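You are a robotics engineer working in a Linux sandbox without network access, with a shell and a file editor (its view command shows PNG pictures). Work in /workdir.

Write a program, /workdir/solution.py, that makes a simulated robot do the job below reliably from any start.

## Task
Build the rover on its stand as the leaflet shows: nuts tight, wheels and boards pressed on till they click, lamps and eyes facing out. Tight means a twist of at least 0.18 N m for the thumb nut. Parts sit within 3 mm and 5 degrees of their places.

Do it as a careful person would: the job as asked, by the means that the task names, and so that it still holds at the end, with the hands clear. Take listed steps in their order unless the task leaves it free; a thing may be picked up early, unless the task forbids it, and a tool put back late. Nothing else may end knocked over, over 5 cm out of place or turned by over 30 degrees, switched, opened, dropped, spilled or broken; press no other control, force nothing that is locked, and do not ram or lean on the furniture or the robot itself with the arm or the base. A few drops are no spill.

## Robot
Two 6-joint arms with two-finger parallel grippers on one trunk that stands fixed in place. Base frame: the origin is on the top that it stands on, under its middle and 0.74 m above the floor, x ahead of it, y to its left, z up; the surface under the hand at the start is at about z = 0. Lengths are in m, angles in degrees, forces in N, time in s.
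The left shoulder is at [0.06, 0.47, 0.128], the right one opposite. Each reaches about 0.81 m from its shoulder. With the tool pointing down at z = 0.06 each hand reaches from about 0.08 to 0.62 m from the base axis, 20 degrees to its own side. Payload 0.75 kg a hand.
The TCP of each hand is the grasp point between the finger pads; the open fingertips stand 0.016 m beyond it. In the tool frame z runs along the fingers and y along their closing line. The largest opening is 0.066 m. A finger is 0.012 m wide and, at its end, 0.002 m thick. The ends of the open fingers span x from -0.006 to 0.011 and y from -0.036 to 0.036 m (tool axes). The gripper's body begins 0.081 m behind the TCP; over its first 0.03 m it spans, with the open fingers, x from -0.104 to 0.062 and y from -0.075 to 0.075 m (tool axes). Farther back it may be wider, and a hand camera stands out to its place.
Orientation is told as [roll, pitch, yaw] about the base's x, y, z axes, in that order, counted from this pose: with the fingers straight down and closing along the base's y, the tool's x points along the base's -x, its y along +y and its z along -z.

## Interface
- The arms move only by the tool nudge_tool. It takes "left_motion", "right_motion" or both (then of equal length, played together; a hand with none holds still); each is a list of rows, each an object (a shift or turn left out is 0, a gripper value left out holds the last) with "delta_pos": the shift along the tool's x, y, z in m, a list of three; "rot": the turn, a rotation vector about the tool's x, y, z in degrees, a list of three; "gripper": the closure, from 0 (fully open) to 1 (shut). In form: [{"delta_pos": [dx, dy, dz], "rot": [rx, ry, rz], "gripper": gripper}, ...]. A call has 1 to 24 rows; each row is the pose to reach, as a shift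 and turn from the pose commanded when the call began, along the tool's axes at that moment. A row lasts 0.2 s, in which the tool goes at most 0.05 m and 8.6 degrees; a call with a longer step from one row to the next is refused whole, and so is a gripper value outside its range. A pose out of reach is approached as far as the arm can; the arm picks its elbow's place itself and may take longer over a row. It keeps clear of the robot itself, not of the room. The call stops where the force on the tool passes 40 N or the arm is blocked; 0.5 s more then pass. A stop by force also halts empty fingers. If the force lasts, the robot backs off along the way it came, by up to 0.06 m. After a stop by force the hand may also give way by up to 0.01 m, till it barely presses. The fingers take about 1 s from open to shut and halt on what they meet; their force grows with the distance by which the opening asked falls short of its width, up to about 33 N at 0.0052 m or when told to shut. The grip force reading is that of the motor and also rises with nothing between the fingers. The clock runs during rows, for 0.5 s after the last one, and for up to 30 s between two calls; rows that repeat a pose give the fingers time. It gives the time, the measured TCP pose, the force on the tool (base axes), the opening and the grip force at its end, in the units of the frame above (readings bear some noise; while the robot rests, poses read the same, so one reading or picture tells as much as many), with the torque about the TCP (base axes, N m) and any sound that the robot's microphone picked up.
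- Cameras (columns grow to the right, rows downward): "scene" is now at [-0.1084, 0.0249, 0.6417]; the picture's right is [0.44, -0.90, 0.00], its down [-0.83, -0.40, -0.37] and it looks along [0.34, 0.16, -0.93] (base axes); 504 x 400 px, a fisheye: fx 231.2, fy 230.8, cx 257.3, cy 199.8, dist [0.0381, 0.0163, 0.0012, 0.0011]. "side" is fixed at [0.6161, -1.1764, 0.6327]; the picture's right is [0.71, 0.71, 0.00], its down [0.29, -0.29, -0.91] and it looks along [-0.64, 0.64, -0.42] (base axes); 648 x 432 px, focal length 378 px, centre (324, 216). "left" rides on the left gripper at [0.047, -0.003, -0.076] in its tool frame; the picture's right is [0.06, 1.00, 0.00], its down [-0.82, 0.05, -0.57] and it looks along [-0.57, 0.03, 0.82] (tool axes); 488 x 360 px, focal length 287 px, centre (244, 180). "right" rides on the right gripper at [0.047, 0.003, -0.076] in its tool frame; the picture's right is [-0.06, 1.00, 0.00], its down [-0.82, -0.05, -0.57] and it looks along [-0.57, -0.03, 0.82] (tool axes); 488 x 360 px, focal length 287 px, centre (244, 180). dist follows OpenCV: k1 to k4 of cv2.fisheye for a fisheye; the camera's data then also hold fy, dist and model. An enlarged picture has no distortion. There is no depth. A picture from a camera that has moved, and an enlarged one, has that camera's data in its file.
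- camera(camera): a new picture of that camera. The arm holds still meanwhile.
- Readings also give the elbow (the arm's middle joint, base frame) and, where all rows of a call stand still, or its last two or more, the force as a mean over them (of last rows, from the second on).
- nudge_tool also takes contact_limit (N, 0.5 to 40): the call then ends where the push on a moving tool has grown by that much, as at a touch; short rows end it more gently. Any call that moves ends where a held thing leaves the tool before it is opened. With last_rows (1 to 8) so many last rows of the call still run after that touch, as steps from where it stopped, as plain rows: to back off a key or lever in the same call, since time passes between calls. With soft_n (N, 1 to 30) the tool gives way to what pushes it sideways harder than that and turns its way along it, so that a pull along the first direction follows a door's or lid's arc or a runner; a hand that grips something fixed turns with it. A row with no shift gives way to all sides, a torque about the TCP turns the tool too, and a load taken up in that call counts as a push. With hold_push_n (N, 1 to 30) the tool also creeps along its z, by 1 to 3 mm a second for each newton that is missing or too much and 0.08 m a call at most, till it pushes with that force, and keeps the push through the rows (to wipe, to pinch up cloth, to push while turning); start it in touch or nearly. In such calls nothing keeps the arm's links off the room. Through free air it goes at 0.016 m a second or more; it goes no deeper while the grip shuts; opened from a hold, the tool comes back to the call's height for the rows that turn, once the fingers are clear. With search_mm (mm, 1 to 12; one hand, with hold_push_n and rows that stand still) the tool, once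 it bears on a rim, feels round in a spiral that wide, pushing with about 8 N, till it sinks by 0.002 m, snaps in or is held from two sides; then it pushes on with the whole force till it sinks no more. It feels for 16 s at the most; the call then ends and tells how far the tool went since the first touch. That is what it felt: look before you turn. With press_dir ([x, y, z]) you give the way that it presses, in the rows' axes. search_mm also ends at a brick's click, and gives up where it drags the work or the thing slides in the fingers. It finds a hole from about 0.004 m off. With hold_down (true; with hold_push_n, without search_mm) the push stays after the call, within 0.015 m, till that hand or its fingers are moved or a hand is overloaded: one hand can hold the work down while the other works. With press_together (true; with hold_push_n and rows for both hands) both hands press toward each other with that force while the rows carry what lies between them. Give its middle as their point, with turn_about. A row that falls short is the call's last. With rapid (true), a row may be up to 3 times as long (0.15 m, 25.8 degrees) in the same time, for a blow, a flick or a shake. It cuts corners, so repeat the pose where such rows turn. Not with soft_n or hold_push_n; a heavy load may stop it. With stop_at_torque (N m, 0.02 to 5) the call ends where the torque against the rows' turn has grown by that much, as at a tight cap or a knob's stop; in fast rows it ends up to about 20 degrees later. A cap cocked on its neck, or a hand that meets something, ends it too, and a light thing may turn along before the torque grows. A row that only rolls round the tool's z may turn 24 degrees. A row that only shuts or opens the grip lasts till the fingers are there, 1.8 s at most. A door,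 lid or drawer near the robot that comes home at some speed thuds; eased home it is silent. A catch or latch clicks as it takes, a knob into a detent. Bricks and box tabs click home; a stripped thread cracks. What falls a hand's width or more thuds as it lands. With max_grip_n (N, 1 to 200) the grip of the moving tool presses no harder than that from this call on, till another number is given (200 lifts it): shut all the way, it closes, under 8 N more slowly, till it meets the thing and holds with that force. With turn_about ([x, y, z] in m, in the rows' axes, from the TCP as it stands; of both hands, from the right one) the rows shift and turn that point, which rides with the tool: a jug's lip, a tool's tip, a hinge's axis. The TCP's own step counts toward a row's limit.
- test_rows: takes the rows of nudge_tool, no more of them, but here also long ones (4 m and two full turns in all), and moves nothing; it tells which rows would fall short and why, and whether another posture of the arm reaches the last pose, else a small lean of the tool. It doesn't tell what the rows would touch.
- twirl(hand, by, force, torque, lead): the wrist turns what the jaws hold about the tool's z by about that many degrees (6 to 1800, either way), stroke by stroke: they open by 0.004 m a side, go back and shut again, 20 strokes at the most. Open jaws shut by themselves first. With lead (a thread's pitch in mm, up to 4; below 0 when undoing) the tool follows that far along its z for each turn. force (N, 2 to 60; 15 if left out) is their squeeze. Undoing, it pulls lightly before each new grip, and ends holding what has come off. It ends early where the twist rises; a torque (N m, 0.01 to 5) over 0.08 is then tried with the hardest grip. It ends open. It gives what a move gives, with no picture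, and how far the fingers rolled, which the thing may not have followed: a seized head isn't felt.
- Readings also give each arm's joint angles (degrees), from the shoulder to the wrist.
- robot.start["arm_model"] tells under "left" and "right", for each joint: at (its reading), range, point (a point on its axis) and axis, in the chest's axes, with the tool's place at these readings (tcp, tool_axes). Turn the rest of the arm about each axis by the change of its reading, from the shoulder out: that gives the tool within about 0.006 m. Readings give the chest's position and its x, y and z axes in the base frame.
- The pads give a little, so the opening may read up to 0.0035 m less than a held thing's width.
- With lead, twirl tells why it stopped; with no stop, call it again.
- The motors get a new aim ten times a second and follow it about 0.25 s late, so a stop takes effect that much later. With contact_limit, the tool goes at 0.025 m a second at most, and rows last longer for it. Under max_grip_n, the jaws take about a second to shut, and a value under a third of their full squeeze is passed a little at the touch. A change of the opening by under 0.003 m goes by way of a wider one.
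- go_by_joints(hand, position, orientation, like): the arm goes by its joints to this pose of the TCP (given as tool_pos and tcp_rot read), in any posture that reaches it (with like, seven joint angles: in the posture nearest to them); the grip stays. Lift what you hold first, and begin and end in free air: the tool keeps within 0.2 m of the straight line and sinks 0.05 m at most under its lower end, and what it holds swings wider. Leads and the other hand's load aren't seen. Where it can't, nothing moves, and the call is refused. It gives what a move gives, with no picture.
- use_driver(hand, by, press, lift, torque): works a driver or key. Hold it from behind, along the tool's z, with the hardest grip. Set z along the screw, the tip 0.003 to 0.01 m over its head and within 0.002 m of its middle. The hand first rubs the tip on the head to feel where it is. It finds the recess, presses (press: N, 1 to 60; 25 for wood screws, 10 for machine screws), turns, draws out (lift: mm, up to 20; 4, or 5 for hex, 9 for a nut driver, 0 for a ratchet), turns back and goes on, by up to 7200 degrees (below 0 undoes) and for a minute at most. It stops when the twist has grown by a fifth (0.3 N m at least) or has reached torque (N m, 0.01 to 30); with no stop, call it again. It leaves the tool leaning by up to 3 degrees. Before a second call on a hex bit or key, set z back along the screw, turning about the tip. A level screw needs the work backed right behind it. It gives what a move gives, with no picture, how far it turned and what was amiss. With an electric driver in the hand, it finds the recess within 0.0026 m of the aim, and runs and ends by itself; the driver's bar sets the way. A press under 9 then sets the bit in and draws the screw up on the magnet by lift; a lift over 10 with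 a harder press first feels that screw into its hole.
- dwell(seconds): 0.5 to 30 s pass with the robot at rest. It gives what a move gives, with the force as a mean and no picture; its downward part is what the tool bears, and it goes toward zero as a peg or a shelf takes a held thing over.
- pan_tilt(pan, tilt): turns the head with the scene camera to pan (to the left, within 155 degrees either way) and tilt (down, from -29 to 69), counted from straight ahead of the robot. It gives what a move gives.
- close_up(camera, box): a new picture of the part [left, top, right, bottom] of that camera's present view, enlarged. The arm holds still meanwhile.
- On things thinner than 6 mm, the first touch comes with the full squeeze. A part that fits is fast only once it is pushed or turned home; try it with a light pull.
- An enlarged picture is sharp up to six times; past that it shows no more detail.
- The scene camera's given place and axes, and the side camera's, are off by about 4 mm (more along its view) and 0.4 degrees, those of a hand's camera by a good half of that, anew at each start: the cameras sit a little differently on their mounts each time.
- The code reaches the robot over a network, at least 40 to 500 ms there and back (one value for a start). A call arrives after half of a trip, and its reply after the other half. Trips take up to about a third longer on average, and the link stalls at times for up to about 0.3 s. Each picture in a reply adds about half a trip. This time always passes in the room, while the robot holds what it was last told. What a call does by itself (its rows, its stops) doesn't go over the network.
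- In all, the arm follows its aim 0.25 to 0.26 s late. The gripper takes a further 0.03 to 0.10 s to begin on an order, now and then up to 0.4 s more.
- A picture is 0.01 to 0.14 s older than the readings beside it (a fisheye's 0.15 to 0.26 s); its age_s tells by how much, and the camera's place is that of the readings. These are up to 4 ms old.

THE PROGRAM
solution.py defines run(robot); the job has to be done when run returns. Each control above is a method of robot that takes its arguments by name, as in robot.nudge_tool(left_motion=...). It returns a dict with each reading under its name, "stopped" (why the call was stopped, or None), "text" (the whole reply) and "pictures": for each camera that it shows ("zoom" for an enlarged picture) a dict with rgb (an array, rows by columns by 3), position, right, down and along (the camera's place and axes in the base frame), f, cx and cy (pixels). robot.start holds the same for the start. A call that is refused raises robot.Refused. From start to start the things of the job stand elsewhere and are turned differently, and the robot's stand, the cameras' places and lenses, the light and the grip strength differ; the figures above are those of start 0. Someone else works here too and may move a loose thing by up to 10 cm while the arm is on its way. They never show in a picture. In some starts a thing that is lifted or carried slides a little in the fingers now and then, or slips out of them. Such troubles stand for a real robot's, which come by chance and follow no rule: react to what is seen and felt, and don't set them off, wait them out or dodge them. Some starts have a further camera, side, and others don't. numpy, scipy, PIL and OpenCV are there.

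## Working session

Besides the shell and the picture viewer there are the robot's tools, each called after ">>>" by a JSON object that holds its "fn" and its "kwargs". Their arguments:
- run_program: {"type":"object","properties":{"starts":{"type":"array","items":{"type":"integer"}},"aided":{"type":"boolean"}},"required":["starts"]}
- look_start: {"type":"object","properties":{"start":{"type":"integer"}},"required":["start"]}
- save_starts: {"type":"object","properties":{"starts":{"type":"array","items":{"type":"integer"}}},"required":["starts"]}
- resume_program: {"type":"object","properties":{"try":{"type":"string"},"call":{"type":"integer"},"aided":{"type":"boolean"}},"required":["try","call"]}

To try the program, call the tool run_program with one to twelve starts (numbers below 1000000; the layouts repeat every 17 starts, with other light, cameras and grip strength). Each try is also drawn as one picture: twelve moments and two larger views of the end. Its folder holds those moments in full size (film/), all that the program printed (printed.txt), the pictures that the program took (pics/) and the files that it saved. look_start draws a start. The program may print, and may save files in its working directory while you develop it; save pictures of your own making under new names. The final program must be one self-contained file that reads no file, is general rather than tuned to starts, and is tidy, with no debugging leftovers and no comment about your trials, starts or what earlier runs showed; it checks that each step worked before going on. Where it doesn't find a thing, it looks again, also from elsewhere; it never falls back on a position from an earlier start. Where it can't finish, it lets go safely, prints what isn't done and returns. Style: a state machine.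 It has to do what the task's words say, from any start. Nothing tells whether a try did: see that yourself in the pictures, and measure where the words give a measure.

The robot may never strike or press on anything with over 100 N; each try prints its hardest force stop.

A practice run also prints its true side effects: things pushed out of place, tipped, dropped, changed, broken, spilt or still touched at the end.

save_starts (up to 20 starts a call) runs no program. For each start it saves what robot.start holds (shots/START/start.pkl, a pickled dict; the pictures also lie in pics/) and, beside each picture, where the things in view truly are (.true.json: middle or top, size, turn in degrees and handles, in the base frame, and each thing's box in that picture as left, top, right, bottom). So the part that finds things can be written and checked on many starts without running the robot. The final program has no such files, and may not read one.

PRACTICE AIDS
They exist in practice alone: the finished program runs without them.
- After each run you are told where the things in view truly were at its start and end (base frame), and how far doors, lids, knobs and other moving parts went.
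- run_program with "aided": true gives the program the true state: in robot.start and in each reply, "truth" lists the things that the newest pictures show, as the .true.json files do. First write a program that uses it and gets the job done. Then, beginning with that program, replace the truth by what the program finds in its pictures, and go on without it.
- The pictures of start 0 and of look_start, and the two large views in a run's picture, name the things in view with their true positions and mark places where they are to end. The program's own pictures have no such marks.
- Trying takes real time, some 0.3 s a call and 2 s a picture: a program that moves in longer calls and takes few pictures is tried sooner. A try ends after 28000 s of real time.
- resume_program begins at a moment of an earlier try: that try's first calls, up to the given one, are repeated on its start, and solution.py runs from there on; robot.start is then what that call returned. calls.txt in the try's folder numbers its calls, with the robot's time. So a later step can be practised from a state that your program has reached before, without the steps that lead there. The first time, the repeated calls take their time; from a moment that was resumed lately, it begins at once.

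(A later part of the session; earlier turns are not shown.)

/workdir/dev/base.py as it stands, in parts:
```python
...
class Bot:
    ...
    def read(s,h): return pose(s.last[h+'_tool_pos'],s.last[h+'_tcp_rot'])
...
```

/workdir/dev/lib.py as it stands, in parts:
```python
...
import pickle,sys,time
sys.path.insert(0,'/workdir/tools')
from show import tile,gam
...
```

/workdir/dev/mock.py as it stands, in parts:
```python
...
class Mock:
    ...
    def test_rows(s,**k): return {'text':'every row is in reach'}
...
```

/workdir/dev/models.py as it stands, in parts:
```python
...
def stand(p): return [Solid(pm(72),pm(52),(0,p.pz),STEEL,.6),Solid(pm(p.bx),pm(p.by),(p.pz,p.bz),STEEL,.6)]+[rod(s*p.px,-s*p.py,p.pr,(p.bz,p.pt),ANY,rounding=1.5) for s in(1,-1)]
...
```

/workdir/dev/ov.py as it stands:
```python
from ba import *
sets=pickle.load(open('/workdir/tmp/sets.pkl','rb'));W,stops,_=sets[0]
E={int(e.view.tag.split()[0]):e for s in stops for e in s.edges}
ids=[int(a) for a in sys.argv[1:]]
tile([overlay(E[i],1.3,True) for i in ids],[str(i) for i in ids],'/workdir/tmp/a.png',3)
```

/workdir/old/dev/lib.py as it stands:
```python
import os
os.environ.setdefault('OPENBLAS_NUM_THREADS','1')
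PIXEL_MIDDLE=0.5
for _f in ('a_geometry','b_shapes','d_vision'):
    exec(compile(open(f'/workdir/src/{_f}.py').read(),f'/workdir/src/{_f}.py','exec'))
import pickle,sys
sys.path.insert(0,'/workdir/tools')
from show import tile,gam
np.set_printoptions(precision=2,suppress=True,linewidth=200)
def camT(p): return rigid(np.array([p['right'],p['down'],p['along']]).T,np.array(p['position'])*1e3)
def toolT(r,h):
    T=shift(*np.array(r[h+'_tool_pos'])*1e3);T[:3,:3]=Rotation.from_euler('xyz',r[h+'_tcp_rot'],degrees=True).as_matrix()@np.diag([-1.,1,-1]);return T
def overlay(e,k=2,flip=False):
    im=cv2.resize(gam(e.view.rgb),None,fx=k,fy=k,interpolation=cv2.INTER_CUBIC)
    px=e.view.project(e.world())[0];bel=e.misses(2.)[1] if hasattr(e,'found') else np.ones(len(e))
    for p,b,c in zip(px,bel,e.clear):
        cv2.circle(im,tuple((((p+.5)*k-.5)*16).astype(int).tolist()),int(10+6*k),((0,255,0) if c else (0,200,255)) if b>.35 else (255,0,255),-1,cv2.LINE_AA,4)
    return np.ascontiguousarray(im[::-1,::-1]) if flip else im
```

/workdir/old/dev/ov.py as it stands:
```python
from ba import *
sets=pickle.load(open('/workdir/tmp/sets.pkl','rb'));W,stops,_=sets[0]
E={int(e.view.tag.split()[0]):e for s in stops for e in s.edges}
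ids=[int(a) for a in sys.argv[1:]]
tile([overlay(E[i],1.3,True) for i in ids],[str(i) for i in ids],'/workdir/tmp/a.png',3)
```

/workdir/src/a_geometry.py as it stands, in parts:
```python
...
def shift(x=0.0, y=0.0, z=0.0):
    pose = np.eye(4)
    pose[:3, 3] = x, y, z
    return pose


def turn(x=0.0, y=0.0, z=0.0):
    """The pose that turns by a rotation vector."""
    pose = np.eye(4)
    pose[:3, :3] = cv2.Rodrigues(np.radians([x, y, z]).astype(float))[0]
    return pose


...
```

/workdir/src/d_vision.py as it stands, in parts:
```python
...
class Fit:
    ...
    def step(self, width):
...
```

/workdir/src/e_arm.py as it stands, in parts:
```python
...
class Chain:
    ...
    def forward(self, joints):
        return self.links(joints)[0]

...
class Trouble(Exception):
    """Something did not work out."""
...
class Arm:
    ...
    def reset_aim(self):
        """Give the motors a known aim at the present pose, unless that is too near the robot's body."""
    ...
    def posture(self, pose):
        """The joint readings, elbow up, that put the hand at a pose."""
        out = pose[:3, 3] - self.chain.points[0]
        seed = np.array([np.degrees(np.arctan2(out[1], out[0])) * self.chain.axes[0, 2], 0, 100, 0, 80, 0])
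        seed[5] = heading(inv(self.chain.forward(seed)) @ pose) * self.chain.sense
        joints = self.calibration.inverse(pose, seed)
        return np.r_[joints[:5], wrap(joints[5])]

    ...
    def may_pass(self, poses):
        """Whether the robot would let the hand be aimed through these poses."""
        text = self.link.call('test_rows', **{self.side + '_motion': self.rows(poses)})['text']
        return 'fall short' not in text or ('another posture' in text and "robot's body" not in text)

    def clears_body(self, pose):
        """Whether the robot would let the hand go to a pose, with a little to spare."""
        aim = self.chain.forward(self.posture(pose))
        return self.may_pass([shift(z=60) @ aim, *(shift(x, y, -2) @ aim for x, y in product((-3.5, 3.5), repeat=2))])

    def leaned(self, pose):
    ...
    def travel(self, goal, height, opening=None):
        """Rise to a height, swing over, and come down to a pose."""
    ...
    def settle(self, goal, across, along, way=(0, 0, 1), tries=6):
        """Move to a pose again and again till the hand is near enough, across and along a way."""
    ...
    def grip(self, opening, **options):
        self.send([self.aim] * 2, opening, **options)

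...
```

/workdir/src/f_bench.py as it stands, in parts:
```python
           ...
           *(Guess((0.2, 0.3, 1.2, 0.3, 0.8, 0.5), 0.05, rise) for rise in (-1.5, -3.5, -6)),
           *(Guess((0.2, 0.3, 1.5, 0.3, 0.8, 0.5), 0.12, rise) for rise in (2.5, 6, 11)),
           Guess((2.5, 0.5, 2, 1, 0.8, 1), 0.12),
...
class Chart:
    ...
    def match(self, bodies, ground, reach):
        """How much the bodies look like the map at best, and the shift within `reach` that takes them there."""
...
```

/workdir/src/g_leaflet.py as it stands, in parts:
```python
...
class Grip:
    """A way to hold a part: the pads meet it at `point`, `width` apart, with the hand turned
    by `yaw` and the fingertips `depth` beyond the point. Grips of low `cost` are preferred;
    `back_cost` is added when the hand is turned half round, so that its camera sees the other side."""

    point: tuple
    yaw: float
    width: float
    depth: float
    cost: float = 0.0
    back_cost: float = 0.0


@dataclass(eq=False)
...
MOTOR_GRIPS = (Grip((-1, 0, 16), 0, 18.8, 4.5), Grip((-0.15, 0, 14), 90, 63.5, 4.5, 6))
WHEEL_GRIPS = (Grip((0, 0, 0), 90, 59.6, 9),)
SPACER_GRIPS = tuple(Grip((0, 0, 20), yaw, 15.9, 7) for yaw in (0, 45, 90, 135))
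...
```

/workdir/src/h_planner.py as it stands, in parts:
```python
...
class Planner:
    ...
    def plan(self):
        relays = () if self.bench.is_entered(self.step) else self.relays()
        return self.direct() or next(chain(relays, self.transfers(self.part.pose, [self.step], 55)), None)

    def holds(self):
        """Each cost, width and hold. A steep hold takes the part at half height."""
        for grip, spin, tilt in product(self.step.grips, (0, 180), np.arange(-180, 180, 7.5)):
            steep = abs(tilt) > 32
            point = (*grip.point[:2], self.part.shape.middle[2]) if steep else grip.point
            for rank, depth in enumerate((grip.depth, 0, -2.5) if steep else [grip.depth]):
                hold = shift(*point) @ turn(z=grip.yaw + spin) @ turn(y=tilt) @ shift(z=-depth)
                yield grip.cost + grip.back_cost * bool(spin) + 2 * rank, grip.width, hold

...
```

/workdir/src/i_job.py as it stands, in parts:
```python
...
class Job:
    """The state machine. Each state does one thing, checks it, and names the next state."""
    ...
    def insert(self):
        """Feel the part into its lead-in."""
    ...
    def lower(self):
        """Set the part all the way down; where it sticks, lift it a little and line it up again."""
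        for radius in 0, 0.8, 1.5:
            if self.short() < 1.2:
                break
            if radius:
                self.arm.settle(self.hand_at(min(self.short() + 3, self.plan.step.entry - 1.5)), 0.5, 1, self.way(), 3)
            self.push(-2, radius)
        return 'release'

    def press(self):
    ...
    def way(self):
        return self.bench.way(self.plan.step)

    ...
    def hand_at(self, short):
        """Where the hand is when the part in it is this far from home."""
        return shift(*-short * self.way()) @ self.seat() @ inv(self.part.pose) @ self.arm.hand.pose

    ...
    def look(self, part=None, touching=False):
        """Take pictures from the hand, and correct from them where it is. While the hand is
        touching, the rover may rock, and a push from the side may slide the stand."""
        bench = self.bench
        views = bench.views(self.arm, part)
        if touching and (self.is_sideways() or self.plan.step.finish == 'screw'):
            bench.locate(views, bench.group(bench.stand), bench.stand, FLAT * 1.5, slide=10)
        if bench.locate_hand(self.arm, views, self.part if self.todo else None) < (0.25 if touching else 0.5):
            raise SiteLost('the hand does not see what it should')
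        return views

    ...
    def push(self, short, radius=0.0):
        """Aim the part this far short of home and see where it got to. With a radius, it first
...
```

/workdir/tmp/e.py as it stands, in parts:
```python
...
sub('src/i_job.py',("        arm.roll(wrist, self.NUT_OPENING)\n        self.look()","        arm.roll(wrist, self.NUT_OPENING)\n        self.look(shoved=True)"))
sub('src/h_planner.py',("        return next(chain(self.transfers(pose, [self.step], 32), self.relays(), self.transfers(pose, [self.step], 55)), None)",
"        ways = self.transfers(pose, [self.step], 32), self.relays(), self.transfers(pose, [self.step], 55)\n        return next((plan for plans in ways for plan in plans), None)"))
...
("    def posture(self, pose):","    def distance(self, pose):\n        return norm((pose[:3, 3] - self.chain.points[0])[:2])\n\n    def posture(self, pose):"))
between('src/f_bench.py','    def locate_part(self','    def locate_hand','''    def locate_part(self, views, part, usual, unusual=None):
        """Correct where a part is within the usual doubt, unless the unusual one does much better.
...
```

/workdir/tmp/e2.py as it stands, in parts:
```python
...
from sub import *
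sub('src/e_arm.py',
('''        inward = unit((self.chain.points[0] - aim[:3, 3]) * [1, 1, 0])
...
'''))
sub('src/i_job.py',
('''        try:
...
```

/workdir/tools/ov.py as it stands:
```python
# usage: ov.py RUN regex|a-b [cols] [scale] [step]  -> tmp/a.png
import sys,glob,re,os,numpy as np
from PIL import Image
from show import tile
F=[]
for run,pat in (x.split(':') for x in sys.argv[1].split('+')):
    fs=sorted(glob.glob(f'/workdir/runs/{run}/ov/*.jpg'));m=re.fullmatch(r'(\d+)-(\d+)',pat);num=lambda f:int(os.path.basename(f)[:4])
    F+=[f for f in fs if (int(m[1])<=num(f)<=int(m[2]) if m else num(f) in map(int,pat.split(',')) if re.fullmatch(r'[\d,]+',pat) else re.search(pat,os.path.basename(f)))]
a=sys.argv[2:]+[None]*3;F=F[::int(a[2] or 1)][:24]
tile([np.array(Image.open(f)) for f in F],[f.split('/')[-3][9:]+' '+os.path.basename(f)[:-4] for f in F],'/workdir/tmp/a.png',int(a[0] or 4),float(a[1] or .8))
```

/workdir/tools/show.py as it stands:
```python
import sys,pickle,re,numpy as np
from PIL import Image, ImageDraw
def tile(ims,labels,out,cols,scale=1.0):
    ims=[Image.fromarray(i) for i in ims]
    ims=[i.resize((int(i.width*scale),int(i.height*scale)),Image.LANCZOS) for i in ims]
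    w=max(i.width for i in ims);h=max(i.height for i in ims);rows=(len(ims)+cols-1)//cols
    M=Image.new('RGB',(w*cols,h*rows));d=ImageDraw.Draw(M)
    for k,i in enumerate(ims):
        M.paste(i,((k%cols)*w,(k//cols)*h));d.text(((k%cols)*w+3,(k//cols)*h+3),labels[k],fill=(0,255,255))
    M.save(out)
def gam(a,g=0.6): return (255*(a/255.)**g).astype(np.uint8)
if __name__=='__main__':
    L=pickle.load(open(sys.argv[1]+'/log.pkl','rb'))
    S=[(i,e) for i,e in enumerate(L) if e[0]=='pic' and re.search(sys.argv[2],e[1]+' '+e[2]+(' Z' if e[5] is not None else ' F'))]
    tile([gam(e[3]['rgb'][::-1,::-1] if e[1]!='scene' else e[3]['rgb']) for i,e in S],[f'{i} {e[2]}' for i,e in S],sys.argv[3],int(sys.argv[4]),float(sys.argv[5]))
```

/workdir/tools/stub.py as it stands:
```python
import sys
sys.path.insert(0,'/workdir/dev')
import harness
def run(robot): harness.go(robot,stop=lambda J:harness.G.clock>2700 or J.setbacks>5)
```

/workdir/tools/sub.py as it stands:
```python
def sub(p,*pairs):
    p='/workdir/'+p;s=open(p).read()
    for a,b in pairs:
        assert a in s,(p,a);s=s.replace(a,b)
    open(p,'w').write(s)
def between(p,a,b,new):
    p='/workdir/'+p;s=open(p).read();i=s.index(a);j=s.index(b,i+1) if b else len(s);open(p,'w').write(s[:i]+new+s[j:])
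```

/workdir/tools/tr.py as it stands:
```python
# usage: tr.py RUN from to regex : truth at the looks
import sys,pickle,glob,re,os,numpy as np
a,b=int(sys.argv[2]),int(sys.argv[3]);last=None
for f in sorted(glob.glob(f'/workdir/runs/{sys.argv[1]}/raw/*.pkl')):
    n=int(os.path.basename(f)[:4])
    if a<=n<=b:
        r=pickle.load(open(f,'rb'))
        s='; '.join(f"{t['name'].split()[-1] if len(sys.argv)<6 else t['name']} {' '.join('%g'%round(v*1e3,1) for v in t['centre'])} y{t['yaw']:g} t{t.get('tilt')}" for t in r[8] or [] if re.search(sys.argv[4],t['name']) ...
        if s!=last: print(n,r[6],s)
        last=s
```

```bash
cd /workdir && cat > tmp/s1.py <<'EOF'
import re,glob,os,collections
rows=[]
for r in sorted(glob.glob('/workdir/runs/02[34]_*')):
    st=''
    L=open(r+'/log.txt').read().split('\n')
    for i,l in enumerate(L):
        m=re.match(r' *(\d+) +\d+ == (.*)',l)
        if m: st=m[2][:28]
        m=re.match(r' *(\d+) +\d+ fit#\d+ \w+ hand (\[.*\]) m (\S+)/(\d+)',l)
        if m: rows.append((float(m[3]),int(m[4]),os.path.basename(r),m[1],st,'LOST' if 'SiteLost' in L[i+1] else ''))
rows.sort();print(len(rows))
for x in rows[:70]: print(*x)
EOF
python3 tmp/s1.py; python3 tools/b.py 024_start20 215 262 | cut -c1-150
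```

```text
4545
0.06 154 024_start1 23 acquaint chassis  LOST
0.06 157 024_start6 23 acquaint chassis  LOST
0.07 178 023_start12 23 acquaint chassis  LOST
0.07 179 023_start1 23 acquaint chassis  LOST
0.43 105 024_start15 387 bring front spacer  LOST
0.46 105 024_start15 359 bring front spacer  LOST
0.46 296 024_start20 227 insert left wheel  LOST
0.47 86 024_start14 383 search deck  
0.47 103 024_start15 373 bring front spacer  LOST
0.48 99 024_start14 381 search deck  
0.48 100 024_start15 345 bring front spacer  LOST
0.49 314 024_start20 224 insert left wheel  
0.5 102 024_start15 331 bring front spacer  LOST
0.5 311 024_start20 219 insert left wheel  
0.52 208 023_start5 219 insert left wheel  
0.53 26 024_start20 39 insert chassis  
0.53 202 023_start1 262 insert left wheel  
0.54 189 023_start7 1162 inspect right light bar  
0.55 183 023_start10 1167 approach right light bar r y 
0.55 978 023_start8 1128 search computer  
0.56 259 023_start1 267 insert left wheel  
0.56 271 023_start4 239 press left wheel  
0.56 271 023_start4 243 press left wheel  
0.56 324 023_start1 841 screw front nut  
0.57 218 024_start1 227 press right wheel  
0.57 275 024_start13 1114 insert range finder  
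0.57 289 024_start20 661 insert front nut  
0.57 354 024_start20 918 take green board  
0.58 21 023_start7 39 insert chassis  
0.58 193 024_start4 234 insert left wheel  
0.58 327 023_start1 827 screw front nut  
0.58 383 023_start11 226 insert left wheel  
0.59 33 024_start20 48 lower chassis  
0.59 162 024_start19 127 bring left motor  
0.59 181 023_start1 143 bring left motor  
0.59 258 023_start12 324 take front spacer  
0.59 287 024_start20 665 screw front nut  
0.59 370 023_start16 1085 insert range finder  
0.59 374 023_start7 857 take green board  
0.59 520 023_start8 1266 squeeze left wheel  
0.6 24 023_start5 39 insert chassis  
0.6 109 024_start6 113 insert right motor  
0.6 114 024_start19 87 insert right motor  
0.6 116 024_start20 1018 take left light bar  
0.6 118 023_start11 1007 take right light bar  
0.6 131 023_start9 951 take left light bar  
0.6 169 023_start12 1301 squeeze left wheel  
0.6 192 023_start1 146 insert left motor  
0.6 224 024_start19 712 tighten front nut  
0.6 224 024_start19 758 tighten front nut  
0.6 257 024_start19 695 tighten front nut  
0.6 285 024_start19 1299 lower range finder  
0.6 289 023_start8 633 insert front nut  
0.6 326 023_start10 321 take battery  
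0.6 363 024_start19 844 take green board  
0.6 492 023_start8 1638 take range finder  
0.61 93 023_start12 111 insert right motor  
0.61 112 023_start1 103 insert right motor  
0.61 193 024_start19 290 take front spacer  
0.61 226 024_start19 728 tighten front nut  
0.61 227 024_start19 742 tighten front nut  
0.61 228 024_start19 778 tighten front nut  
0.61 231 024_start19 648 screw front nut  
0.61 249 023_start1 219 press right wheel  
0.61 254 024_start19 670 screw front nut  
0.61 257 024_start13 659 screw front nut  
0.61 258 024_start13 667 screw front nut  
0.61 259 024_start13 655 screw front nut  
0.61 260 023_start9 223 insert left wheel  
0.61 320 023_start8 1613 lower range finder  
215 mv z40 [.9 -1 .8] F [-1 -6 1]
216 mv z40 [3.4 .1 .3] F [3 20 -1]
219 stand [-.6 -2.1 0 0 0 -1.1] m.52/319
219 right hand [0 .1 .1 -.1 0 0] m.50/311
219 m.90/167 s[.7 -7.7 -.1 -.8 -.2 1] h[1 0 -3.4 0 .6 .3] 
220 wiggle 1.8 F [-1 -1 -1]
221 mv z40 [4.3 .7 2.9] F [4 23 0]
224 stand [-1.1 -.5 0 0 0 -1.2] m.47/318
224 right hand [0 -.1 .3 .2 -.1 .1] m.49/314
224 m.91/168 s[.7 -7.1 3.8 -1.2 -.1 1.3] h[1 0 -3.3 0 .7 .3] 
225 mv z40 [-.9 0 -1.6] F [-1 -13 0]
227 right hand [-.5 -.3 0 .1 0 0] m.46/296
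227 !! trouble SiteLost the hand does not see what it should
227 == retreat left wheel 
229 mv z190 [0 .2 .9] F [8 2 1]
236 refind stand [146.8 -51.5 0] -9.3
236 == bring left wheel 
237 mv z125 [.6 .6 .1] F [4 17 3]
238 right hand [-.9 -1.9 -1.4 .2 .6 -2.4] m.87/144
239 mv z70 [.3 .4 -2.3] F [1 3 4]
241 m.93/179 s[.4 -12.6 23.6 .3 -.1 -.7] h[1.2 0 -7.5 0 .6 -.1] g1
241 == insert left wheel 
242 mv z44 [-1.1 -.8 -2.6] F [0 3 3]
244 m.92/179 s[-.4 -11.2 -2.2 .4 .1 0] h[1.2 0 -7.5 0 .6 -.2] 
245 mv z44 [-.1 .9 -.8] F [3 16 -1]
246 mv z44 [-1 .2 -.4] F [3 17 -1]
247 mv z44 [.9 .2 .1] F [3 15 -2]
250 m.90/168 s[-.5 -3.3 .8 .1 0 0] h[1.2 0 -7.3 0 .5 -.2] 
250 == press left wheel 
251 mv z44 [1.6 -.2 .7] F [4 17 -1]
254 m.93/170 s[-.5 -.7 1.6 -.3 .1 -.1] h[1.3 0 -7.3 0 .5 -.2] 
255 >> heard: snap
255 wiggle 1.2 F [1 6 -1]
256 mv z44 [.5 0 .9] F [0 -1 2]
259 m.93/166 s[-.3 .6 .6 1.3 .3 -.1] h[1.1 0 -7.5 0 1.9 -.2] 
259 == release left wheel 
261 grip 66.0 -> 65.9 .1
262 mv z70 [.3 .5 -.9] F [0 2 -6]
262 == inspect left wheel 
```

```bash
cd /workdir && python3 tools/b.py 024_start20 196 216 | cut -c1-150; python3 tools/tr.py 024_start20 205 245 'stand|chassis|wheel' | cut -c1-200; python3 tools/ov.py '024_start20:209-227' 3 1.0
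```

```text
196 mv z25 [.3 0 1.2] F [3 5 -3]
197 mv z25 [-.6 .7 -.3] F [0 3 3]
198 grip 0 -> 58.7 30.3
200 m.79/150 h[.6 -.1 .8 0 .2 -.1] 
201 mv z40 [-.7 .6 .2] F [1 0 -6]
201 == bring left wheel 
202 mv z121 [.7 1 3.8] F [2 14 4]
204 mv z66 [.2 .2 -1.3] F [0 2 4]
206 m.95/175 s[.3 -12.5 29 -.2 -.1 .1] h[.6 0 .7 0 .2 -.1] 
206 == insert left wheel 
207 mv z36 [.5 -.9 -.6] F [0 1 2]
209 m.90/177 s[-.4 -12.9 -4.7 .3 .2 .6] h[1 0 -3.4 0 .6 .3] g2
210 mv z40 [-.6 .7 -1.7] F [3 17 -2]
211 mv z40 [-.7 .7 -1.6] F [1 11 -3]
212 mv z40 [.5 .6 -.7] F [1 6 -3]
213 mv z40 [.5 .4 .8] F [2 12 -3]
214 mv z40 [-.5 -.1 2.2] F [-2 -11 -1]
215 mv z40 [.9 -1 .8] F [-1 -6 1]
216 mv z40 [3.4 .1 .3] F [3 20 -1]
206 bring stand 153 -48 20 y-97 t0; chassis 156 -47 49 y-97 t0; wheel 149 21 74 y-7 t90; wheel 134 -98 45 y-7 t90
209 insert stand 153 -48 20 y-97 t0; chassis 156 -47 49 y-97 t0; wheel 150 20 40 y-7 t90; wheel 134 -98 45 y-7 t90
219 insert stand 153 -48 20 y-97 t0; chassis 155 -49 49 y-97 t1; wheel 148 14 45 y-7 t89; wheel 134 -99 45 y-7 t91
224 insert stand 153 -48 20 y-97 t0; chassis 155 -49 50 y-97 t3; wheel 148 13 49 y-8 t89; wheel 133 -100 43 y-8 t94
227 insert stand 153 -48 20 y-97 t0; chassis 155 -48 49 y-97 t0; wheel 150 17 44 y-9 t90; wheel 134 -99 45 y-7 t90
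238 bring stand 153 -48 20 y-97 t0; chassis 155 -48 49 y-97 t0; wheel 150 18 126 y-10 t90; wheel 134 -99 45 y-7 t90
241 bring stand 153 -48 20 y-97 t0; chassis 155 -48 49 y-97 t0; wheel 148 20 69 y-8 t90; wheel 134 -99 45 y-7 t90
244 insert stand 153 -48 20 y-97 t0; chassis 155 -48 49 y-97 t0; wheel 149 18 43 y-7 t90; wheel 134 -99 45 y-7 t90
```

View /workdir/tmp/a.png

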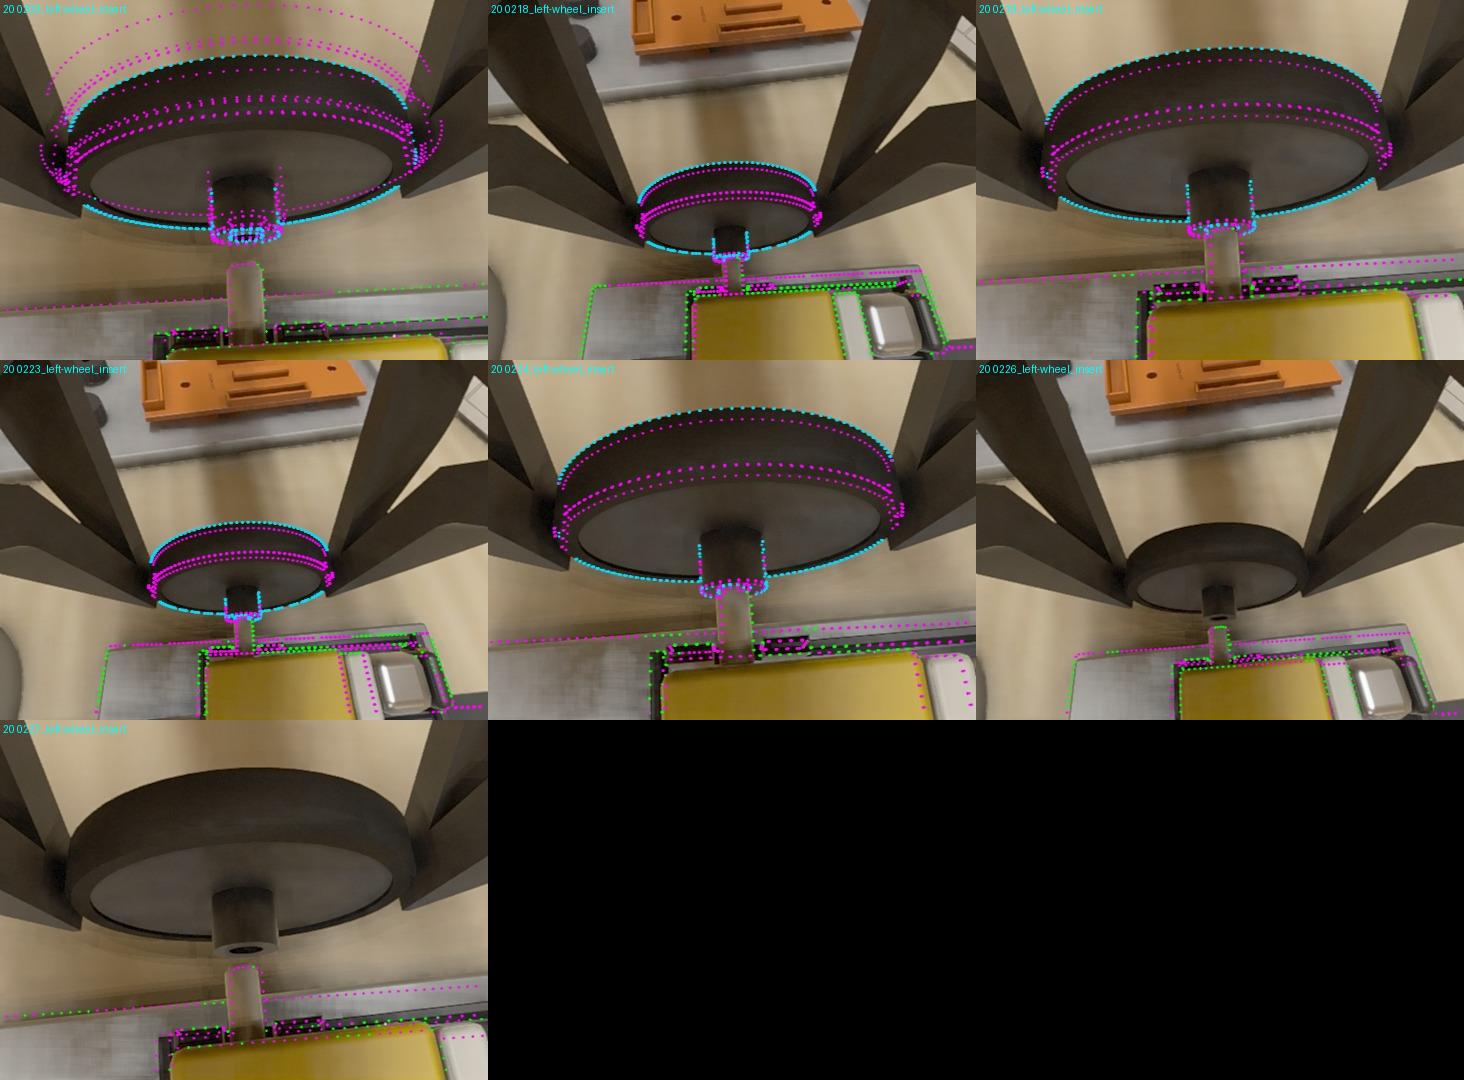

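```bash
cd /workdir && cat > solution.py <<'EOF'
import sys
sys.path.insert(0,'/workdir/dev')
from lib import *
def run(robot):
    J=Job(robot);out=[]
    a=J.arms[1];a.reset_aim();a.travel(shift(200,-60,200),200)
    def ok(p):
        t=robot.test_rows(right_motion=a.rows([shift(x=120)@p,p]))['text']
        return "robot's body" not in t
    for z,tilt in((77,0),(40,0),(85,30)):
      for h in ((-90,-68,-45,-22,0,22,45,68,90,135) if z==77 else (0,90)):
        row=[]
        for y in (-80,-40,0,40,80):
            lo,hi=-60,160
            for _ in range(6):
                m=(lo+hi)/2
                if ok(shift(m,y,z)@turn(y=tilt)@turn(z=h)): hi=m
                else: lo=m
            row.append(round(hi))
        print(z,tilt,h,row)
EOF
python3 -c "
from PIL import Image
a=Image.open('runs/024_start6/film.png');print(a.size)
import glob;print(sorted(glob.glob('runs/024_start6/film/*'))[-4:])"; grep -n -A6 "^GRIPPER_BODY" src/c_kit.py
```

```text
(1280, 1000)
['runs/024_start6/film/08_862s.png', 'runs/024_start6/film/09_1059s.png', 'runs/024_start6/film/10_1366s.png', 'runs/024_start6/film/11_1514s.png']
118:GRIPPER_BODY = Shape(Solid((-59, 62), span(80), (93, 130), BLACK), Solid((62, 107), span(35), (93, 130), BLACK), spacing=12.0)
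119-BATTERY = Shape(Solid(span(28.9), span(16.9), (0, 29.9), TEAL, 2))
120-SPACER = Shape(rod(0, 0, 8.03, (0, 34), WHITE), hole(0, 0, 3.4, 34), hole(0, 0, 3.4, 0), spacing=1.0)
121-NUT = Shape(rod(0, 0, 12.8, (13, 14), BLACK), rod(0, 0, 12.8, (4, 13), BLACK, weight=0.2),
122-            rod(0, 0, 7, (0, 4), BLACK), hole(0, 0, 3.25, 14), hole(0, 0, 3.25, 0), spacing=1.0)
123-BLUE_BOARD = small_board_shape(BLUE, Solid(span(2.9), span(2.9), (11, 12), BLACK, weight=0.5))
124-PURPLE_BOARD = small_board_shape(PURPLE, Solid(span(4.7), span(5.8), (11, 13.3), ANY, 0.3))
```

>>> {"fn": "run_program", "kwargs": {"starts": [6], "aided": true}}

```text
start 6: the program ran to its end; ended at 25 s after 422 calls; force stops 0; side effects: none; picture: runs/025_start6/film.png
truly, at the start (base frame, m): build stand middle [0.159, 0.02, 0.02], turned -71.0 degrees; rover chassis middle [0.193, 0.276, 0.04], turned -88.0 degrees; battery pack middle [0.049, 0.287, 0.019], turned -88.0 degrees; rover deck middle [0.195, 0.173, 0.019], turned -88.0 degrees; range finder middle [0.057, -0.309, 0.018], turned -99.0 degrees; drive motor middle [0.222, -0.283, 0.015], turned -9.0 degrees; deck spacer middle [0.028, 0.209, 0.021], turned -88.0 degrees; light bar middle [0.026, -0.202, 0.013], turned 171.0 degrees; drive motor middle [0.232, -0.222, 0.015], turned -9.0 degrees; deck spacer middle [0.03, 0.157, 0.021], turned -88.0 degrees; light bar middle [0.011, -0.291, 0.013], turned 171.0 degrees; drive wheel middle [0.121, -0.336, 0.034], turned -9.0 degrees; drive wheel middle [0.209, -0.352, 0.034], turned -9.0 degrees; thumb nut middle [0.076, 0.21, 0.011], turned -88.0 degrees; thumb nut middle [0.078, 0.159, 0.011], turned -88.0 degrees; computer module middle [0.146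, -0.198, 0.012], turned -99.0 degrees
truly, at the end (base frame, m): build stand middle [0.159, 0.02, 0.02], turned -71.0 degrees; rover chassis middle [0.193, 0.276, 0.04], turned -88.0 degrees; battery pack middle [0.049, 0.287, 0.019], turned -88.0 degrees; rover deck middle [0.195, 0.173, 0.019], turned -88.0 degrees; range finder middle [0.057, -0.309, 0.018], turned -99.0 degrees; drive motor middle [0.222, -0.283, 0.015], turned -9.0 degrees; deck spacer middle [0.028, 0.209, 0.021], turned -88.0 degrees; light bar middle [0.026, -0.202, 0.013], turned 171.0 degrees; drive motor middle [0.232, -0.222, 0.015], turned -9.0 degrees; deck spacer middle [0.03, 0.157, 0.021], turned -88.0 degrees; light bar middle [0.011, -0.291, 0.013], turned 171.0 degrees; drive wheel middle [0.121, -0.336, 0.034], turned -9.0 degrees; drive wheel middle [0.209, -0.352, 0.034], turned -9.0 degrees; thumb nut middle [0.076, 0.21, 0.011], turned -88.0 degrees; thumb nut middle [0.078, 0.159, 0.011], turned -88.0 degrees; computer module middle [0.146, -0.198, 0.012], turned -99.0 degrees
77 0 -90 [-57, -57, -50, -57, -57]
77 0 -68 [-57, 19, 71, 64, -8]
77 0 -45 [-57, 36, 60, 64, 29]
77 0 -22 [-5, 40, 40, 57, 29]
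77 0 0 [9, 40, 50, 43, 9]
77 0 22 [22, 53, 47, 43, -5]
77 0 45 [33, 64, 57, 40, -8]
77 0 68 [-22, 64, 74, 26, -8]
77 0 90 [5, 57, 71, 53, -8]
77 0 135 [74, 71, 60, 64, 29]
40 0 0 [43, 60, 64, 60, 43]
40 0 90 [19, 84, 88, 81, 2]
85 30 0 [-39, 40, 16, 40, -39]
85 30 90 [-57, 12, 50, 5, -57]
```

View /workdir/runs/024_start6/film.png

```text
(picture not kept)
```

```bash
cd /workdir && cp tools/stub.py solution.py; grep -h "out of reach, app" runs/024*/log.txt | cut -c1-220; python3 tools/b.py 024_start13 995 1075 'mv |grip' | cut -c1-150 | head -30;  python3 tools/b.py 024_start19 965 1200 'mv |grip' | cut -c1-150 | grep "approach\|trouble\|choose"; grep -h "== approach" runs/024*/log.txt | awk '{$1="";$2="";$3="";$4=""; print}' | grep -v "tilt 0 " | sort | cut -c1-90
```

```text
1024   1072 >> nudge_tool right hand out of reach, approached as far as the arm can: row 4 (row 4: the arm would meet the robot's body; short by 0.008 m and 0.0 degrees)
 998   1284 >> nudge_tool right hand out of reach, approached as far as the arm can: row 4 (row 4: the arm would meet the robot's body; short by 0.005 m and 0.0 degrees)
997 m.98/260 s[-.6 .4 11.8 -.2 .3 -.2] h[.2 -.1 .8 0 0 0] 
1004 m.95/152 s[-.3 -.1 .9 .1 -.2 0] h[.3 -.1 .8 0 -.4 0] 
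1004 == lower left light bar 
1004 == release left light bar 
1007 == inspect left light bar 
1014 m.94/244 s[-.1 -.4 0 0 0 0] 
1014 == choose right light bar 
1019 == approach right light bar r yaw 176>-83 tilt 0 w 51.6 lower
1023 m1.00/81 d[0 0 0 0 0 .2] 
1023 == take right light bar 
1024 >> right hand out of reach, approached as far as the arm can: row 4 (row 4: the arm would meet the robot's body; short by .008 m and .0 degrees)
1024 !! trouble Stopped out of reach
1024 == retreat right light bar 
1036 electronics tray [-5.3 -4.3 0 0 0 2.1] m.87/139
1036 refind electronics tray [130.9 -202 0] -4.3
1036 == choose right light bar 
1042 == acquaint right light bar 
1044 == choose right light bar 
1050 == approach right light bar r yaw -4>97 tilt 23 w 51.6 lower
1053 m.93/235 d[0 0 0 0 0 0] 
1053 == take right light bar 
1055 m.93/108 d[0 0 0 0 0 -.2] 
1059 m.97/245 h[-.1 -.1 .7 0 0 -.1] 
1060 == bring right light bar 
1062 right hand [.4 -1.9 .1 .2 -.6 .3] m.83/316
1065 m.96/270 s[-.9 -1.3 25.7 -.1 0 -.1] h[-.1 -.1 .6 0 -.1 -.1] 
1065 == insert right light bar 
1068 m.99/313 s[-.7 -1.3 8.7 -.1 .7 0] h[-.2 -.1 .5 0 .3 -.1] 
1073 m.99/245 s[.8 -.2 .7 .2 -.8 0] h[-.1 -.1 .6 0 -.3 -.1] 
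1073 == lower right light bar 
984 == choose right light bar 
993 == approach right light bar r yaw 177>-80 tilt 15 w 51.6 lower
998 >> right hand out of reach, approached as far as the arm can: row 4 (row 4: the arm would meet the robot's body; short by .005 m and .0 degrees)
998 !! trouble Stopped out of reach
1010 == choose right light bar 
1098 == choose right light bar 
1186 == approach right light bar r yaw 87>-0 tilt 0 w 6.3 [110 -240 4]
    battery l yaw -91>-70 tilt 8 w 57.4 lower
    battery l yaw -98>56 tilt 8 w 57.4 lower
    battery l yaw -99>-90 tilt 8 w 57.4 lower
    left wheel r yaw -81>-89 tilt 8 w 59.6 press
    left wheel r yaw 86>97 tilt 8 w 59.6 press
    left wheel r yaw 87>83 tilt 8 w 59.6 press
    range finder r yaw 81>81 tilt 30 w 15 lower
    range finder r yaw 87>81 tilt 15 w 15 lower
    right light bar r yaw -4>97 tilt 23 w 51.6 lower
    right light bar r yaw 177>-80 tilt 15 w 51.6 lower
```

```bash
cd /workdir && python3 tools/b.py 024_start20 1215 1328 'mv ' | cut -c1-150; python3 tools/tr.py 024_start20 1240 1328 'finder' | cut -c1-200
```

```text
1216 grip 0 -> 13.7 30.2
1218 m.86/91 h[1 -.2 -.4 0 .1 -.2] 
1219 == bring range finder 
1224 m.78/124 s[.6 -1.2 30.2 -.1 0 .4] h[1 -.3 -.6 0 0 .3] 
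1224 == insert range finder 
1227 m.73/123 s[-.8 -.1 12.6 0 .2 -.5] h[1 -.2 -.5 -.1 -.1 -.3] 
1234 m.87/92 s[-.5 .8 4.2 .2 -.1 .1] h[1 -.2 -.4 0 -.1 -.4] 
1235 wiggle 1.8 F [0 4 -1]
1239 m.88/92 s[0 -.2 4 0 -.1 -.3] h[1 -.2 -.4 0 0 -.4] 
1239 == lower range finder 
1243 m.86/91 s[0 .9 2.7 .5 0 -.1] h[1 -.2 -.3 0 .1 -.3] 
1247 wiggle .8 F [-1 -1 -2]
1251 m.86/91 s[-.2 .3 2.8 .5 .2 .1] h[1 -.2 -.3 0 0 -.3] 
1253 wiggle 1.5 F [-2 -1 -3]
1257 m.84/91 s[.4 -.1 2.6 .2 -.1 .3] h[1 -.2 -.3 0 0 -.3] 
1257 == release range finder 
1259 grip 22.0 -> 22.0 .1
1260 == inspect range finder 
1268 m.87/159 s[-.4 -1.5 1.6 -7.9 -.1 .2] g1
1268 !! trouble Trouble it sits askew
1268 == retreat range finder 
1270 grip 66.0 -> 66.4 .1
1271 == choose range finder 
1280 == approach range finder r yaw 81>81 tilt 30 w 15 lower
1283 m.85/86 s[-.4 -1.4 1.5 -7.9 -.1 -.1] 
1283 == take range finder 
1285 m.83/40 s[-.3 -1.5 1.5 -7.9 -.1 -.4] 
1290 grip 0 -> 13.7 30.4
1292 m.89/84 s[0 -1.5 1.6 -8 -.2 -.6] h[-.9 -.2 -.9 0 .2 .1] 
1293 == bring range finder 
1298 m.77/113 s[-.1 .2 29.5 .3 0 0] h[-1 -.1 -.8 0 -.1 -.1] 
1298 == insert range finder 
1301 m.73/113 s[-.2 .1 11.1 0 .1 .2] h[-1 -.1 -.8 0 0 -.2] 
1306 m.87/85 s[.1 .4 2.4 -.1 .1 0] h[-.9 -.1 -.7 0 0 -.3] 
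1306 == lower range finder 
1310 m.85/82 s[.2 .7 -.5 0 .1 0] h[-.9 -.1 -.7 0 0 -.2] 
1310 == release range finder 
1312 grip 22.0 -> 21.9 .1
1313 == inspect range finder 
1320 m.90/172 s[0 -.4 0 0 0 -.3] 
1320 == choose 
1320 == review 
1326 == choose 
1326 == finish 
1328 == report 
1328 == None 
1243 lower finder 73 -38 91 y-97 t4
1257 lower finder 74 -39 91 y-97 t4
1265 inspect finder 73 -37 89 y-97 t10
1292 take finder 74 -37 89 y-97 t10
1295 bring finder 74 -39 135 y-97 t0
1298 bring finder 74 -37 116 y-97 t0
1301 insert finder 73 -37 98 y-97 t0
1306 insert finder 74 -37 89 y-97 t1
1310 lower finder 74 -37 86 y-97 t1
1317 inspect finder 74 -37 85 y-97 t0
```

```bash
cd /workdir && sed -n 1014,1020p runs/024_start13/calls.txt | cut -c1-420; python3 tools/b.py 024_start14 355 420 'mv ' | cut -c1-190;  python3 tools/tr.py 024_start14 355 400 'rover deck' | cut -c1-200
```

```text
1014 1058.9 s close_up
1015 1059.4 s test_rows
1016 1059.5 s test_rows
1017 1059.7 s test_rows
1018 1059.8 s test_rows
1019 1059.9 s test_rows
1020 1065.5 s nudge_tool
355 == approach deck l yaw -5>2 tilt 0 w 59.8 lower
357 left hand [.5 -.5 1.6 -.1 -.4 -.2] m.99/100
357 m.99/84 d[.1 0 -.1 0 .1 .1] 
357 == take deck 
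359 m.98/96 d[.1 0 0 0 0 0] 
361 grip 0 -> 59.4 20.5
362 m.96/94 h[.6 .1 -.1 .1 .3 .1] 
363 == bring deck 
364 >> stopped in row 9 (left hand): the held thing left the tool; the commanded pose is now the measured one
364 !! trouble Stopped stopped in row 9 (left hand): the held thing left the tool; the commanded pose is now the measured one
364 == retreat deck 
366 grip 6.1 -> 5.9 .1
375 stand [-.2 -.9 0 0 0 1.5] m.86/419
375 refind stand [199 -43 0] 2.1
375 == choose deck 
375 == search deck 
377 candidates 18s .96 [182 174 9] [1 0 -5]; .35 [174 151 34] [-93 4 -4]; .27 [164 153 80] [-73 -68 -73]; .24 [169 186 34] [-92 4 -4];
381 left hand [-.6 .3 .8 0 .1 0] m.48/99
383 left hand [0 -.1 -.2 -.2 0 0] m.47/86
383 candidates 12s .64 [176 172 20] [0 0 -5]; .25 [204 172 9] [0 -1 -8]; .23 [159 157 33] [6 127 124]; .20 [168 170 80] [-105 -43 -99];
383 m.98/149 d[0 0 0 0 0 0] 
383 == choose deck 
385 == acquaint deck 
387 left hand [-.5 -1.6 -.4 .1 -.2 .1] m.89/386
389 == choose deck 
391 == approach deck l yaw -5>2 tilt 0 w 59.8 lower
393 m.98/87 d[.1 0 -.1 0 0 0] 
393 == take deck 
395 m.98/95 d[-.1 0 0 0 0 0] 
397 grip 0 -> 59.3 21.0
398 m.96/97 h[.6 0 .1 0 .1 -.1] 
399 == bring deck 
401 m.96/96 s[-25.1 30.6 35.4 -.2 0 -.2] h[.6 .1 0 -.2 .2 -.1] 
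401 == insert deck 
403 m.95/97 s[-.4 .5 17.4 .1 .2 -.1] h[.6 0 .2 -.1 .3 0] 
407 m.91/96 s[-.4 .5 8.1 .1 0 -.3] h[.6 .1 .1 -.1 .2 -.1] 
407 == lower deck 
410 m.86/91 s[-.2 -.3 1 .1 .3 -.1] h[.6 0 .1 -.1 .4 -.1] 
410 == release deck 
412 grip 66.0 -> 65.9 .0
413 == inspect deck 
418 m.88/152 s[0 -.2 0 0 0 0] 
418 == choose rear nut 
420 == approach rear nut l yaw -5>2 tilt 0 w 25.2 screw
357 approach deck 172 168 19 y-95 t0
381 search deck 172 171 19 y-95 t0
```

```bash
cd /workdir && cat > tmp/e3.py <<'EOF'
import sys; sys.path.insert(0,'/workdir/tools')
from sub import *
sub('src/e_arm.py',
('''        aim = self.chain.forward(self.posture(pose))
        return self.may_pass([shift(z=60) @ aim, *(shift(x, y, -2) @ aim for x, y in product((-3.5, 3.5), repeat=2))])
''','''        joints, parked = self.posture(pose), self.posture(self.home)
        turning = [self.chain.forward(np.r_[parked[:5], angle]) for angle in np.linspace(self.aim[5], joints[5], 4)]
        offsets = (0, 0, 60), *product((-3.5, 3.5), (-3.5, 3.5), [-2])
        return self.may_pass(turning + [shift(*offset) @ self.chain.forward(joints) for offset in offsets])
'''))
sub('src/f_bench.py',("for rise in (2.5, 6, 11))","for rise in (2.5, 6, 11, 16))"))
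sub('src/g_leaflet.py',
('''    by `yaw` and the fingertips `depth` beyond the point. Grips of low `cost` are preferred;
    `back_cost` is added when the hand is turned half round, so that its camera sees the other side."""
''','''    by `yaw`, leaning sideways by `bank`, and the fingertips `depth` beyond the point. Grips of low `cost` are
    preferred; `back_cost` is added when the hand is turned half round, so that its camera sees the other side."""
'''),
("    back_cost: float = 0.0\n","    back_cost: float = 0.0\n    bank: float = 0.0\n"),
("WHEEL_GRIPS = (Grip((0, 0, 0), 90, 59.6, 9),)","WHEEL_GRIPS = tuple(Grip((0, 0, 0), 90, 59.6, 9, bank=bank) for bank in (0, 15, -15, 30, -30))"))
sub('src/h_planner.py',("turn(z=grip.yaw + spin) @ turn(y=tilt)","turn(z=grip.yaw + spin) @ turn(x=grip.bank) @ turn(y=tilt)"))
sub('src/i_job.py',
('''        """Set the part all the way down; where it sticks, lift it a little and line it up again."""
        for radius in 0, 0.8, 1.5:
            if self.short() < 1.2:
                break
            if radius:
                self.arm.settle(self.hand_at(min(self.short() + 3, self.plan.step.entry - 1.5)), 0.5, 1, self.way(), 3)
            self.push(-2, radius)
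        return 'release'
''','''        """Set the part all the way down, bit by bit; where it sticks, lift it a little and line it up again."""
        for radius in 0, 0.8, 1.5:
            if self.short() < 1.2:
                break
            if radius:
                self.arm.settle(self.hand_at(min(self.short() + 3, self.plan.step.entry - 1.5)), 0.5, 1, self.way(), 3)
            for short in np.linspace(self.short(), -2, 2 + int(self.short() / 14))[1:]:
                self.push(short, radius)
                if self.short() > short + 5:
                    break
        if self.short() > 12:
            raise Trouble('it sticks')
        return 'release'
'''),
('''        touching, the rover may rock, and a push from the side may slide the stand."""''',
'''        touching, the rover may rock, and a push from the side may slide the stand.
        After setbacks, a poor view has to do."""'''),
("< (0.25 if touching else 0.5):","< (0.25 if touching or self.setbacks > 1 else 0.5):"))
EOF
python3 tmp/e3.py; cat > solution.py <<'EOF'
import sys
sys.path.insert(0,'/workdir/dev')
from lib import *
def run(robot):
    J=Job(robot);out=[]
    a=J.arms[1];a.reset_aim();a.travel(shift(175,30,130)@turn(z=-83),200)
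    call=J.link.call
    def c(n,**k):
        r=call(n,**k);print('   ',r['text'][:330]);return r
    J.link.call=c
    for p in shift(9,-311,13)@turn(z=176),shift(9,-311,13)@turn(z=-4),shift(16,-222,13)@turn(z=176),shift(55,-325,13)@turn(z=176),shift(89,15,36)@turn(z=108),shift(89,15,36)@turn(z=108)@turn(x=15):
        aim=a.chain.forward(a.posture(p))
        print(p[:3,3],a.posture(p).round(),a.may_pass([shift(z=60)@aim,aim]),a.clears_body(p))
EOF
```

```text
(no output)
```

>>> {"fn": "run_program", "kwargs": {"starts": [13], "aided": true}}

```text
start 13: the program ran to its end; ended at 7 s after 14 calls; force stops 0; side effects: none; picture: runs/026_start13/film.png
truly, at the start (base frame, m): build stand middle [0.177, 0.008, 0.02], turned -83.0 degrees; rover chassis middle [0.163, 0.283, 0.04], turned -86.0 degrees; battery pack middle [0.019, 0.289, 0.019], turned -86.0 degrees; rover deck middle [0.169, 0.18, 0.019], turned -86.0 degrees; range finder middle [0.055, -0.325, 0.018], turned -94.0 degrees; drive motor middle [0.217, -0.285, 0.015], turned -4.0 degrees; deck spacer middle [0.0, 0.21, 0.021], turned -86.0 degrees; light bar middle [0.016, -0.222, 0.013], turned 176.0 degrees; drive motor middle [0.222, -0.223, 0.015], turned -4.0 degrees; deck spacer middle [0.004, 0.158, 0.021], turned -86.0 degrees; light bar middle [0.009, -0.311, 0.013], turned 176.0 degrees; drive wheel middle [0.122, -0.347, 0.034], turned -4.0 degrees; drive wheel middle [0.211, -0.355, 0.034], turned -4.0 degrees; thumb nut middle [0.048, 0.213, 0.011], turned -86.0 degrees; thumb nut middle [0.052, 0.161, 0.011], turned -86.0 degrees; computer module middle [0.135, -0.207, 0.012], turned -94.0 degrees
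truly, at the end (base frame, m): build stand middle [0.177, 0.008, 0.02], turned -83.0 degrees; rover chassis middle [0.163, 0.283, 0.04], turned -86.0 degrees; battery pack middle [0.019, 0.289, 0.019], turned -86.0 degrees; rover deck middle [0.169, 0.18, 0.019], turned -86.0 degrees; range finder middle [0.055, -0.325, 0.018], turned -94.0 degrees; drive motor middle [0.217, -0.285, 0.015], turned -4.0 degrees; deck spacer middle [0.0, 0.21, 0.021], turned -86.0 degrees; light bar middle [0.016, -0.222, 0.013], turned 176.0 degrees; drive motor middle [0.222, -0.223, 0.015], turned -4.0 degrees; deck spacer middle [0.004, 0.158, 0.021], turned -86.0 degrees; light bar middle [0.009, -0.311, 0.013], turned 176.0 degrees; drive wheel middle [0.122, -0.347, 0.034], turned -4.0 degrees; drive wheel middle [0.211, -0.355, 0.034], turned -4.0 degrees; thumb nut middle [0.048, 0.213, 0.011], turned -86.0 degrees; thumb nut middle [0.052, 0.161, 0.011], turned -86.0 degrees; computer module middle [0.135, -0.207, 0.012], turned -94.0 degrees
es)
[   9. -311.   13.] [109. -22. 153.  -0.  48. -67.] False False
    right hand would fall short: row 2 (row 2: the arm would meet the robot's body; short by 0.035 m and 0.0 degrees; no clear posture reaches the last pose from here; it does with the tool turned by [-15.0, 1.0, 0.0] degrees about the base axes)
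    right hand would fall short: row 6, 7, 8, 9 (row 6: the arm would meet the robot's body; short by 0.038 m and 0.0 degrees; no clear posture reaches the last pose from here; it does with the tool turned by [-15.0, 1.0, 0.0] degrees about the base axes)
[   9. -311.   13.] [107. -22. 153.   0.  48. 111.] False False
    right hand would fall short: row 1, 2 (row 1: joint 6 at its end (1 is at the shoulder); short by 0.264 m and 87.0 degrees; another posture of the arm reaches the last pose)
    right hand would fall short: row 5, 6, 7, 8, 9 (row 5: joint 6 at its end (1 is at the shoulder); short by 0.118 m and 84.0 degrees; another posture of the arm reaches the last pose)
[  16. -222.   13.] [101.  -5. 137.  -0.  47. -75.] True True
    right hand would fall short: row 1, 2 (row 1: joint 6 at its end (1 is at the shoulder); short by 0.323 m and 86.0 degrees; no clear posture reaches the last pose from here)
    right hand would fall short: row 4, 5, 6, 7, 8, 9 (row 4: joint 6 at its end (1 is at the shoulder); short by 0.001 m and 101.0 degrees; no clear posture reaches the last pose from here; it does with the tool turned by [-23.0, -20.0, 0.0] degrees about the base axes)
[  55. -325.   13.] [ 93. -27. 157.  -0.  50. -83.] False False
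    right hand would fall short: row 1, 2 (row 1: joint 6 at its end (1 is at the shoulder); short by 0.093 m and 155.0 degrees; no clear posture reaches the last pose from here; it does with the tool turned by [-5.0, 14.0, 0.0] degrees about the base axes)
    right hand would fall short: row 5, 6, 7, 8, 9 (row 5: joint 6 at its end (1 is at the shoulder); short by 0.233 m and 139.0 degrees; another posture of the arm reaches the last pose)
[89. 15. 36.] [ 87.  31.  78.  -0.  70. -21.] False True
    right hand would fall short: row 1, 2 (row 1: joint 6 at its end (1 is at the shoulder); short by 0.09 m and 155.0 degrees; another posture of the arm reaches the last pose)
    right hand would fall short: row 5, 6, 7, 8, 9 (row 5: joint 6 at its end (1 is at the shoulder); short by 0.23 m and 142.0 degrees; another posture of the arm reaches the last pose)
[89. 15. 36.] [ 81.  36.  71.  14.  80. -30.] True True
```

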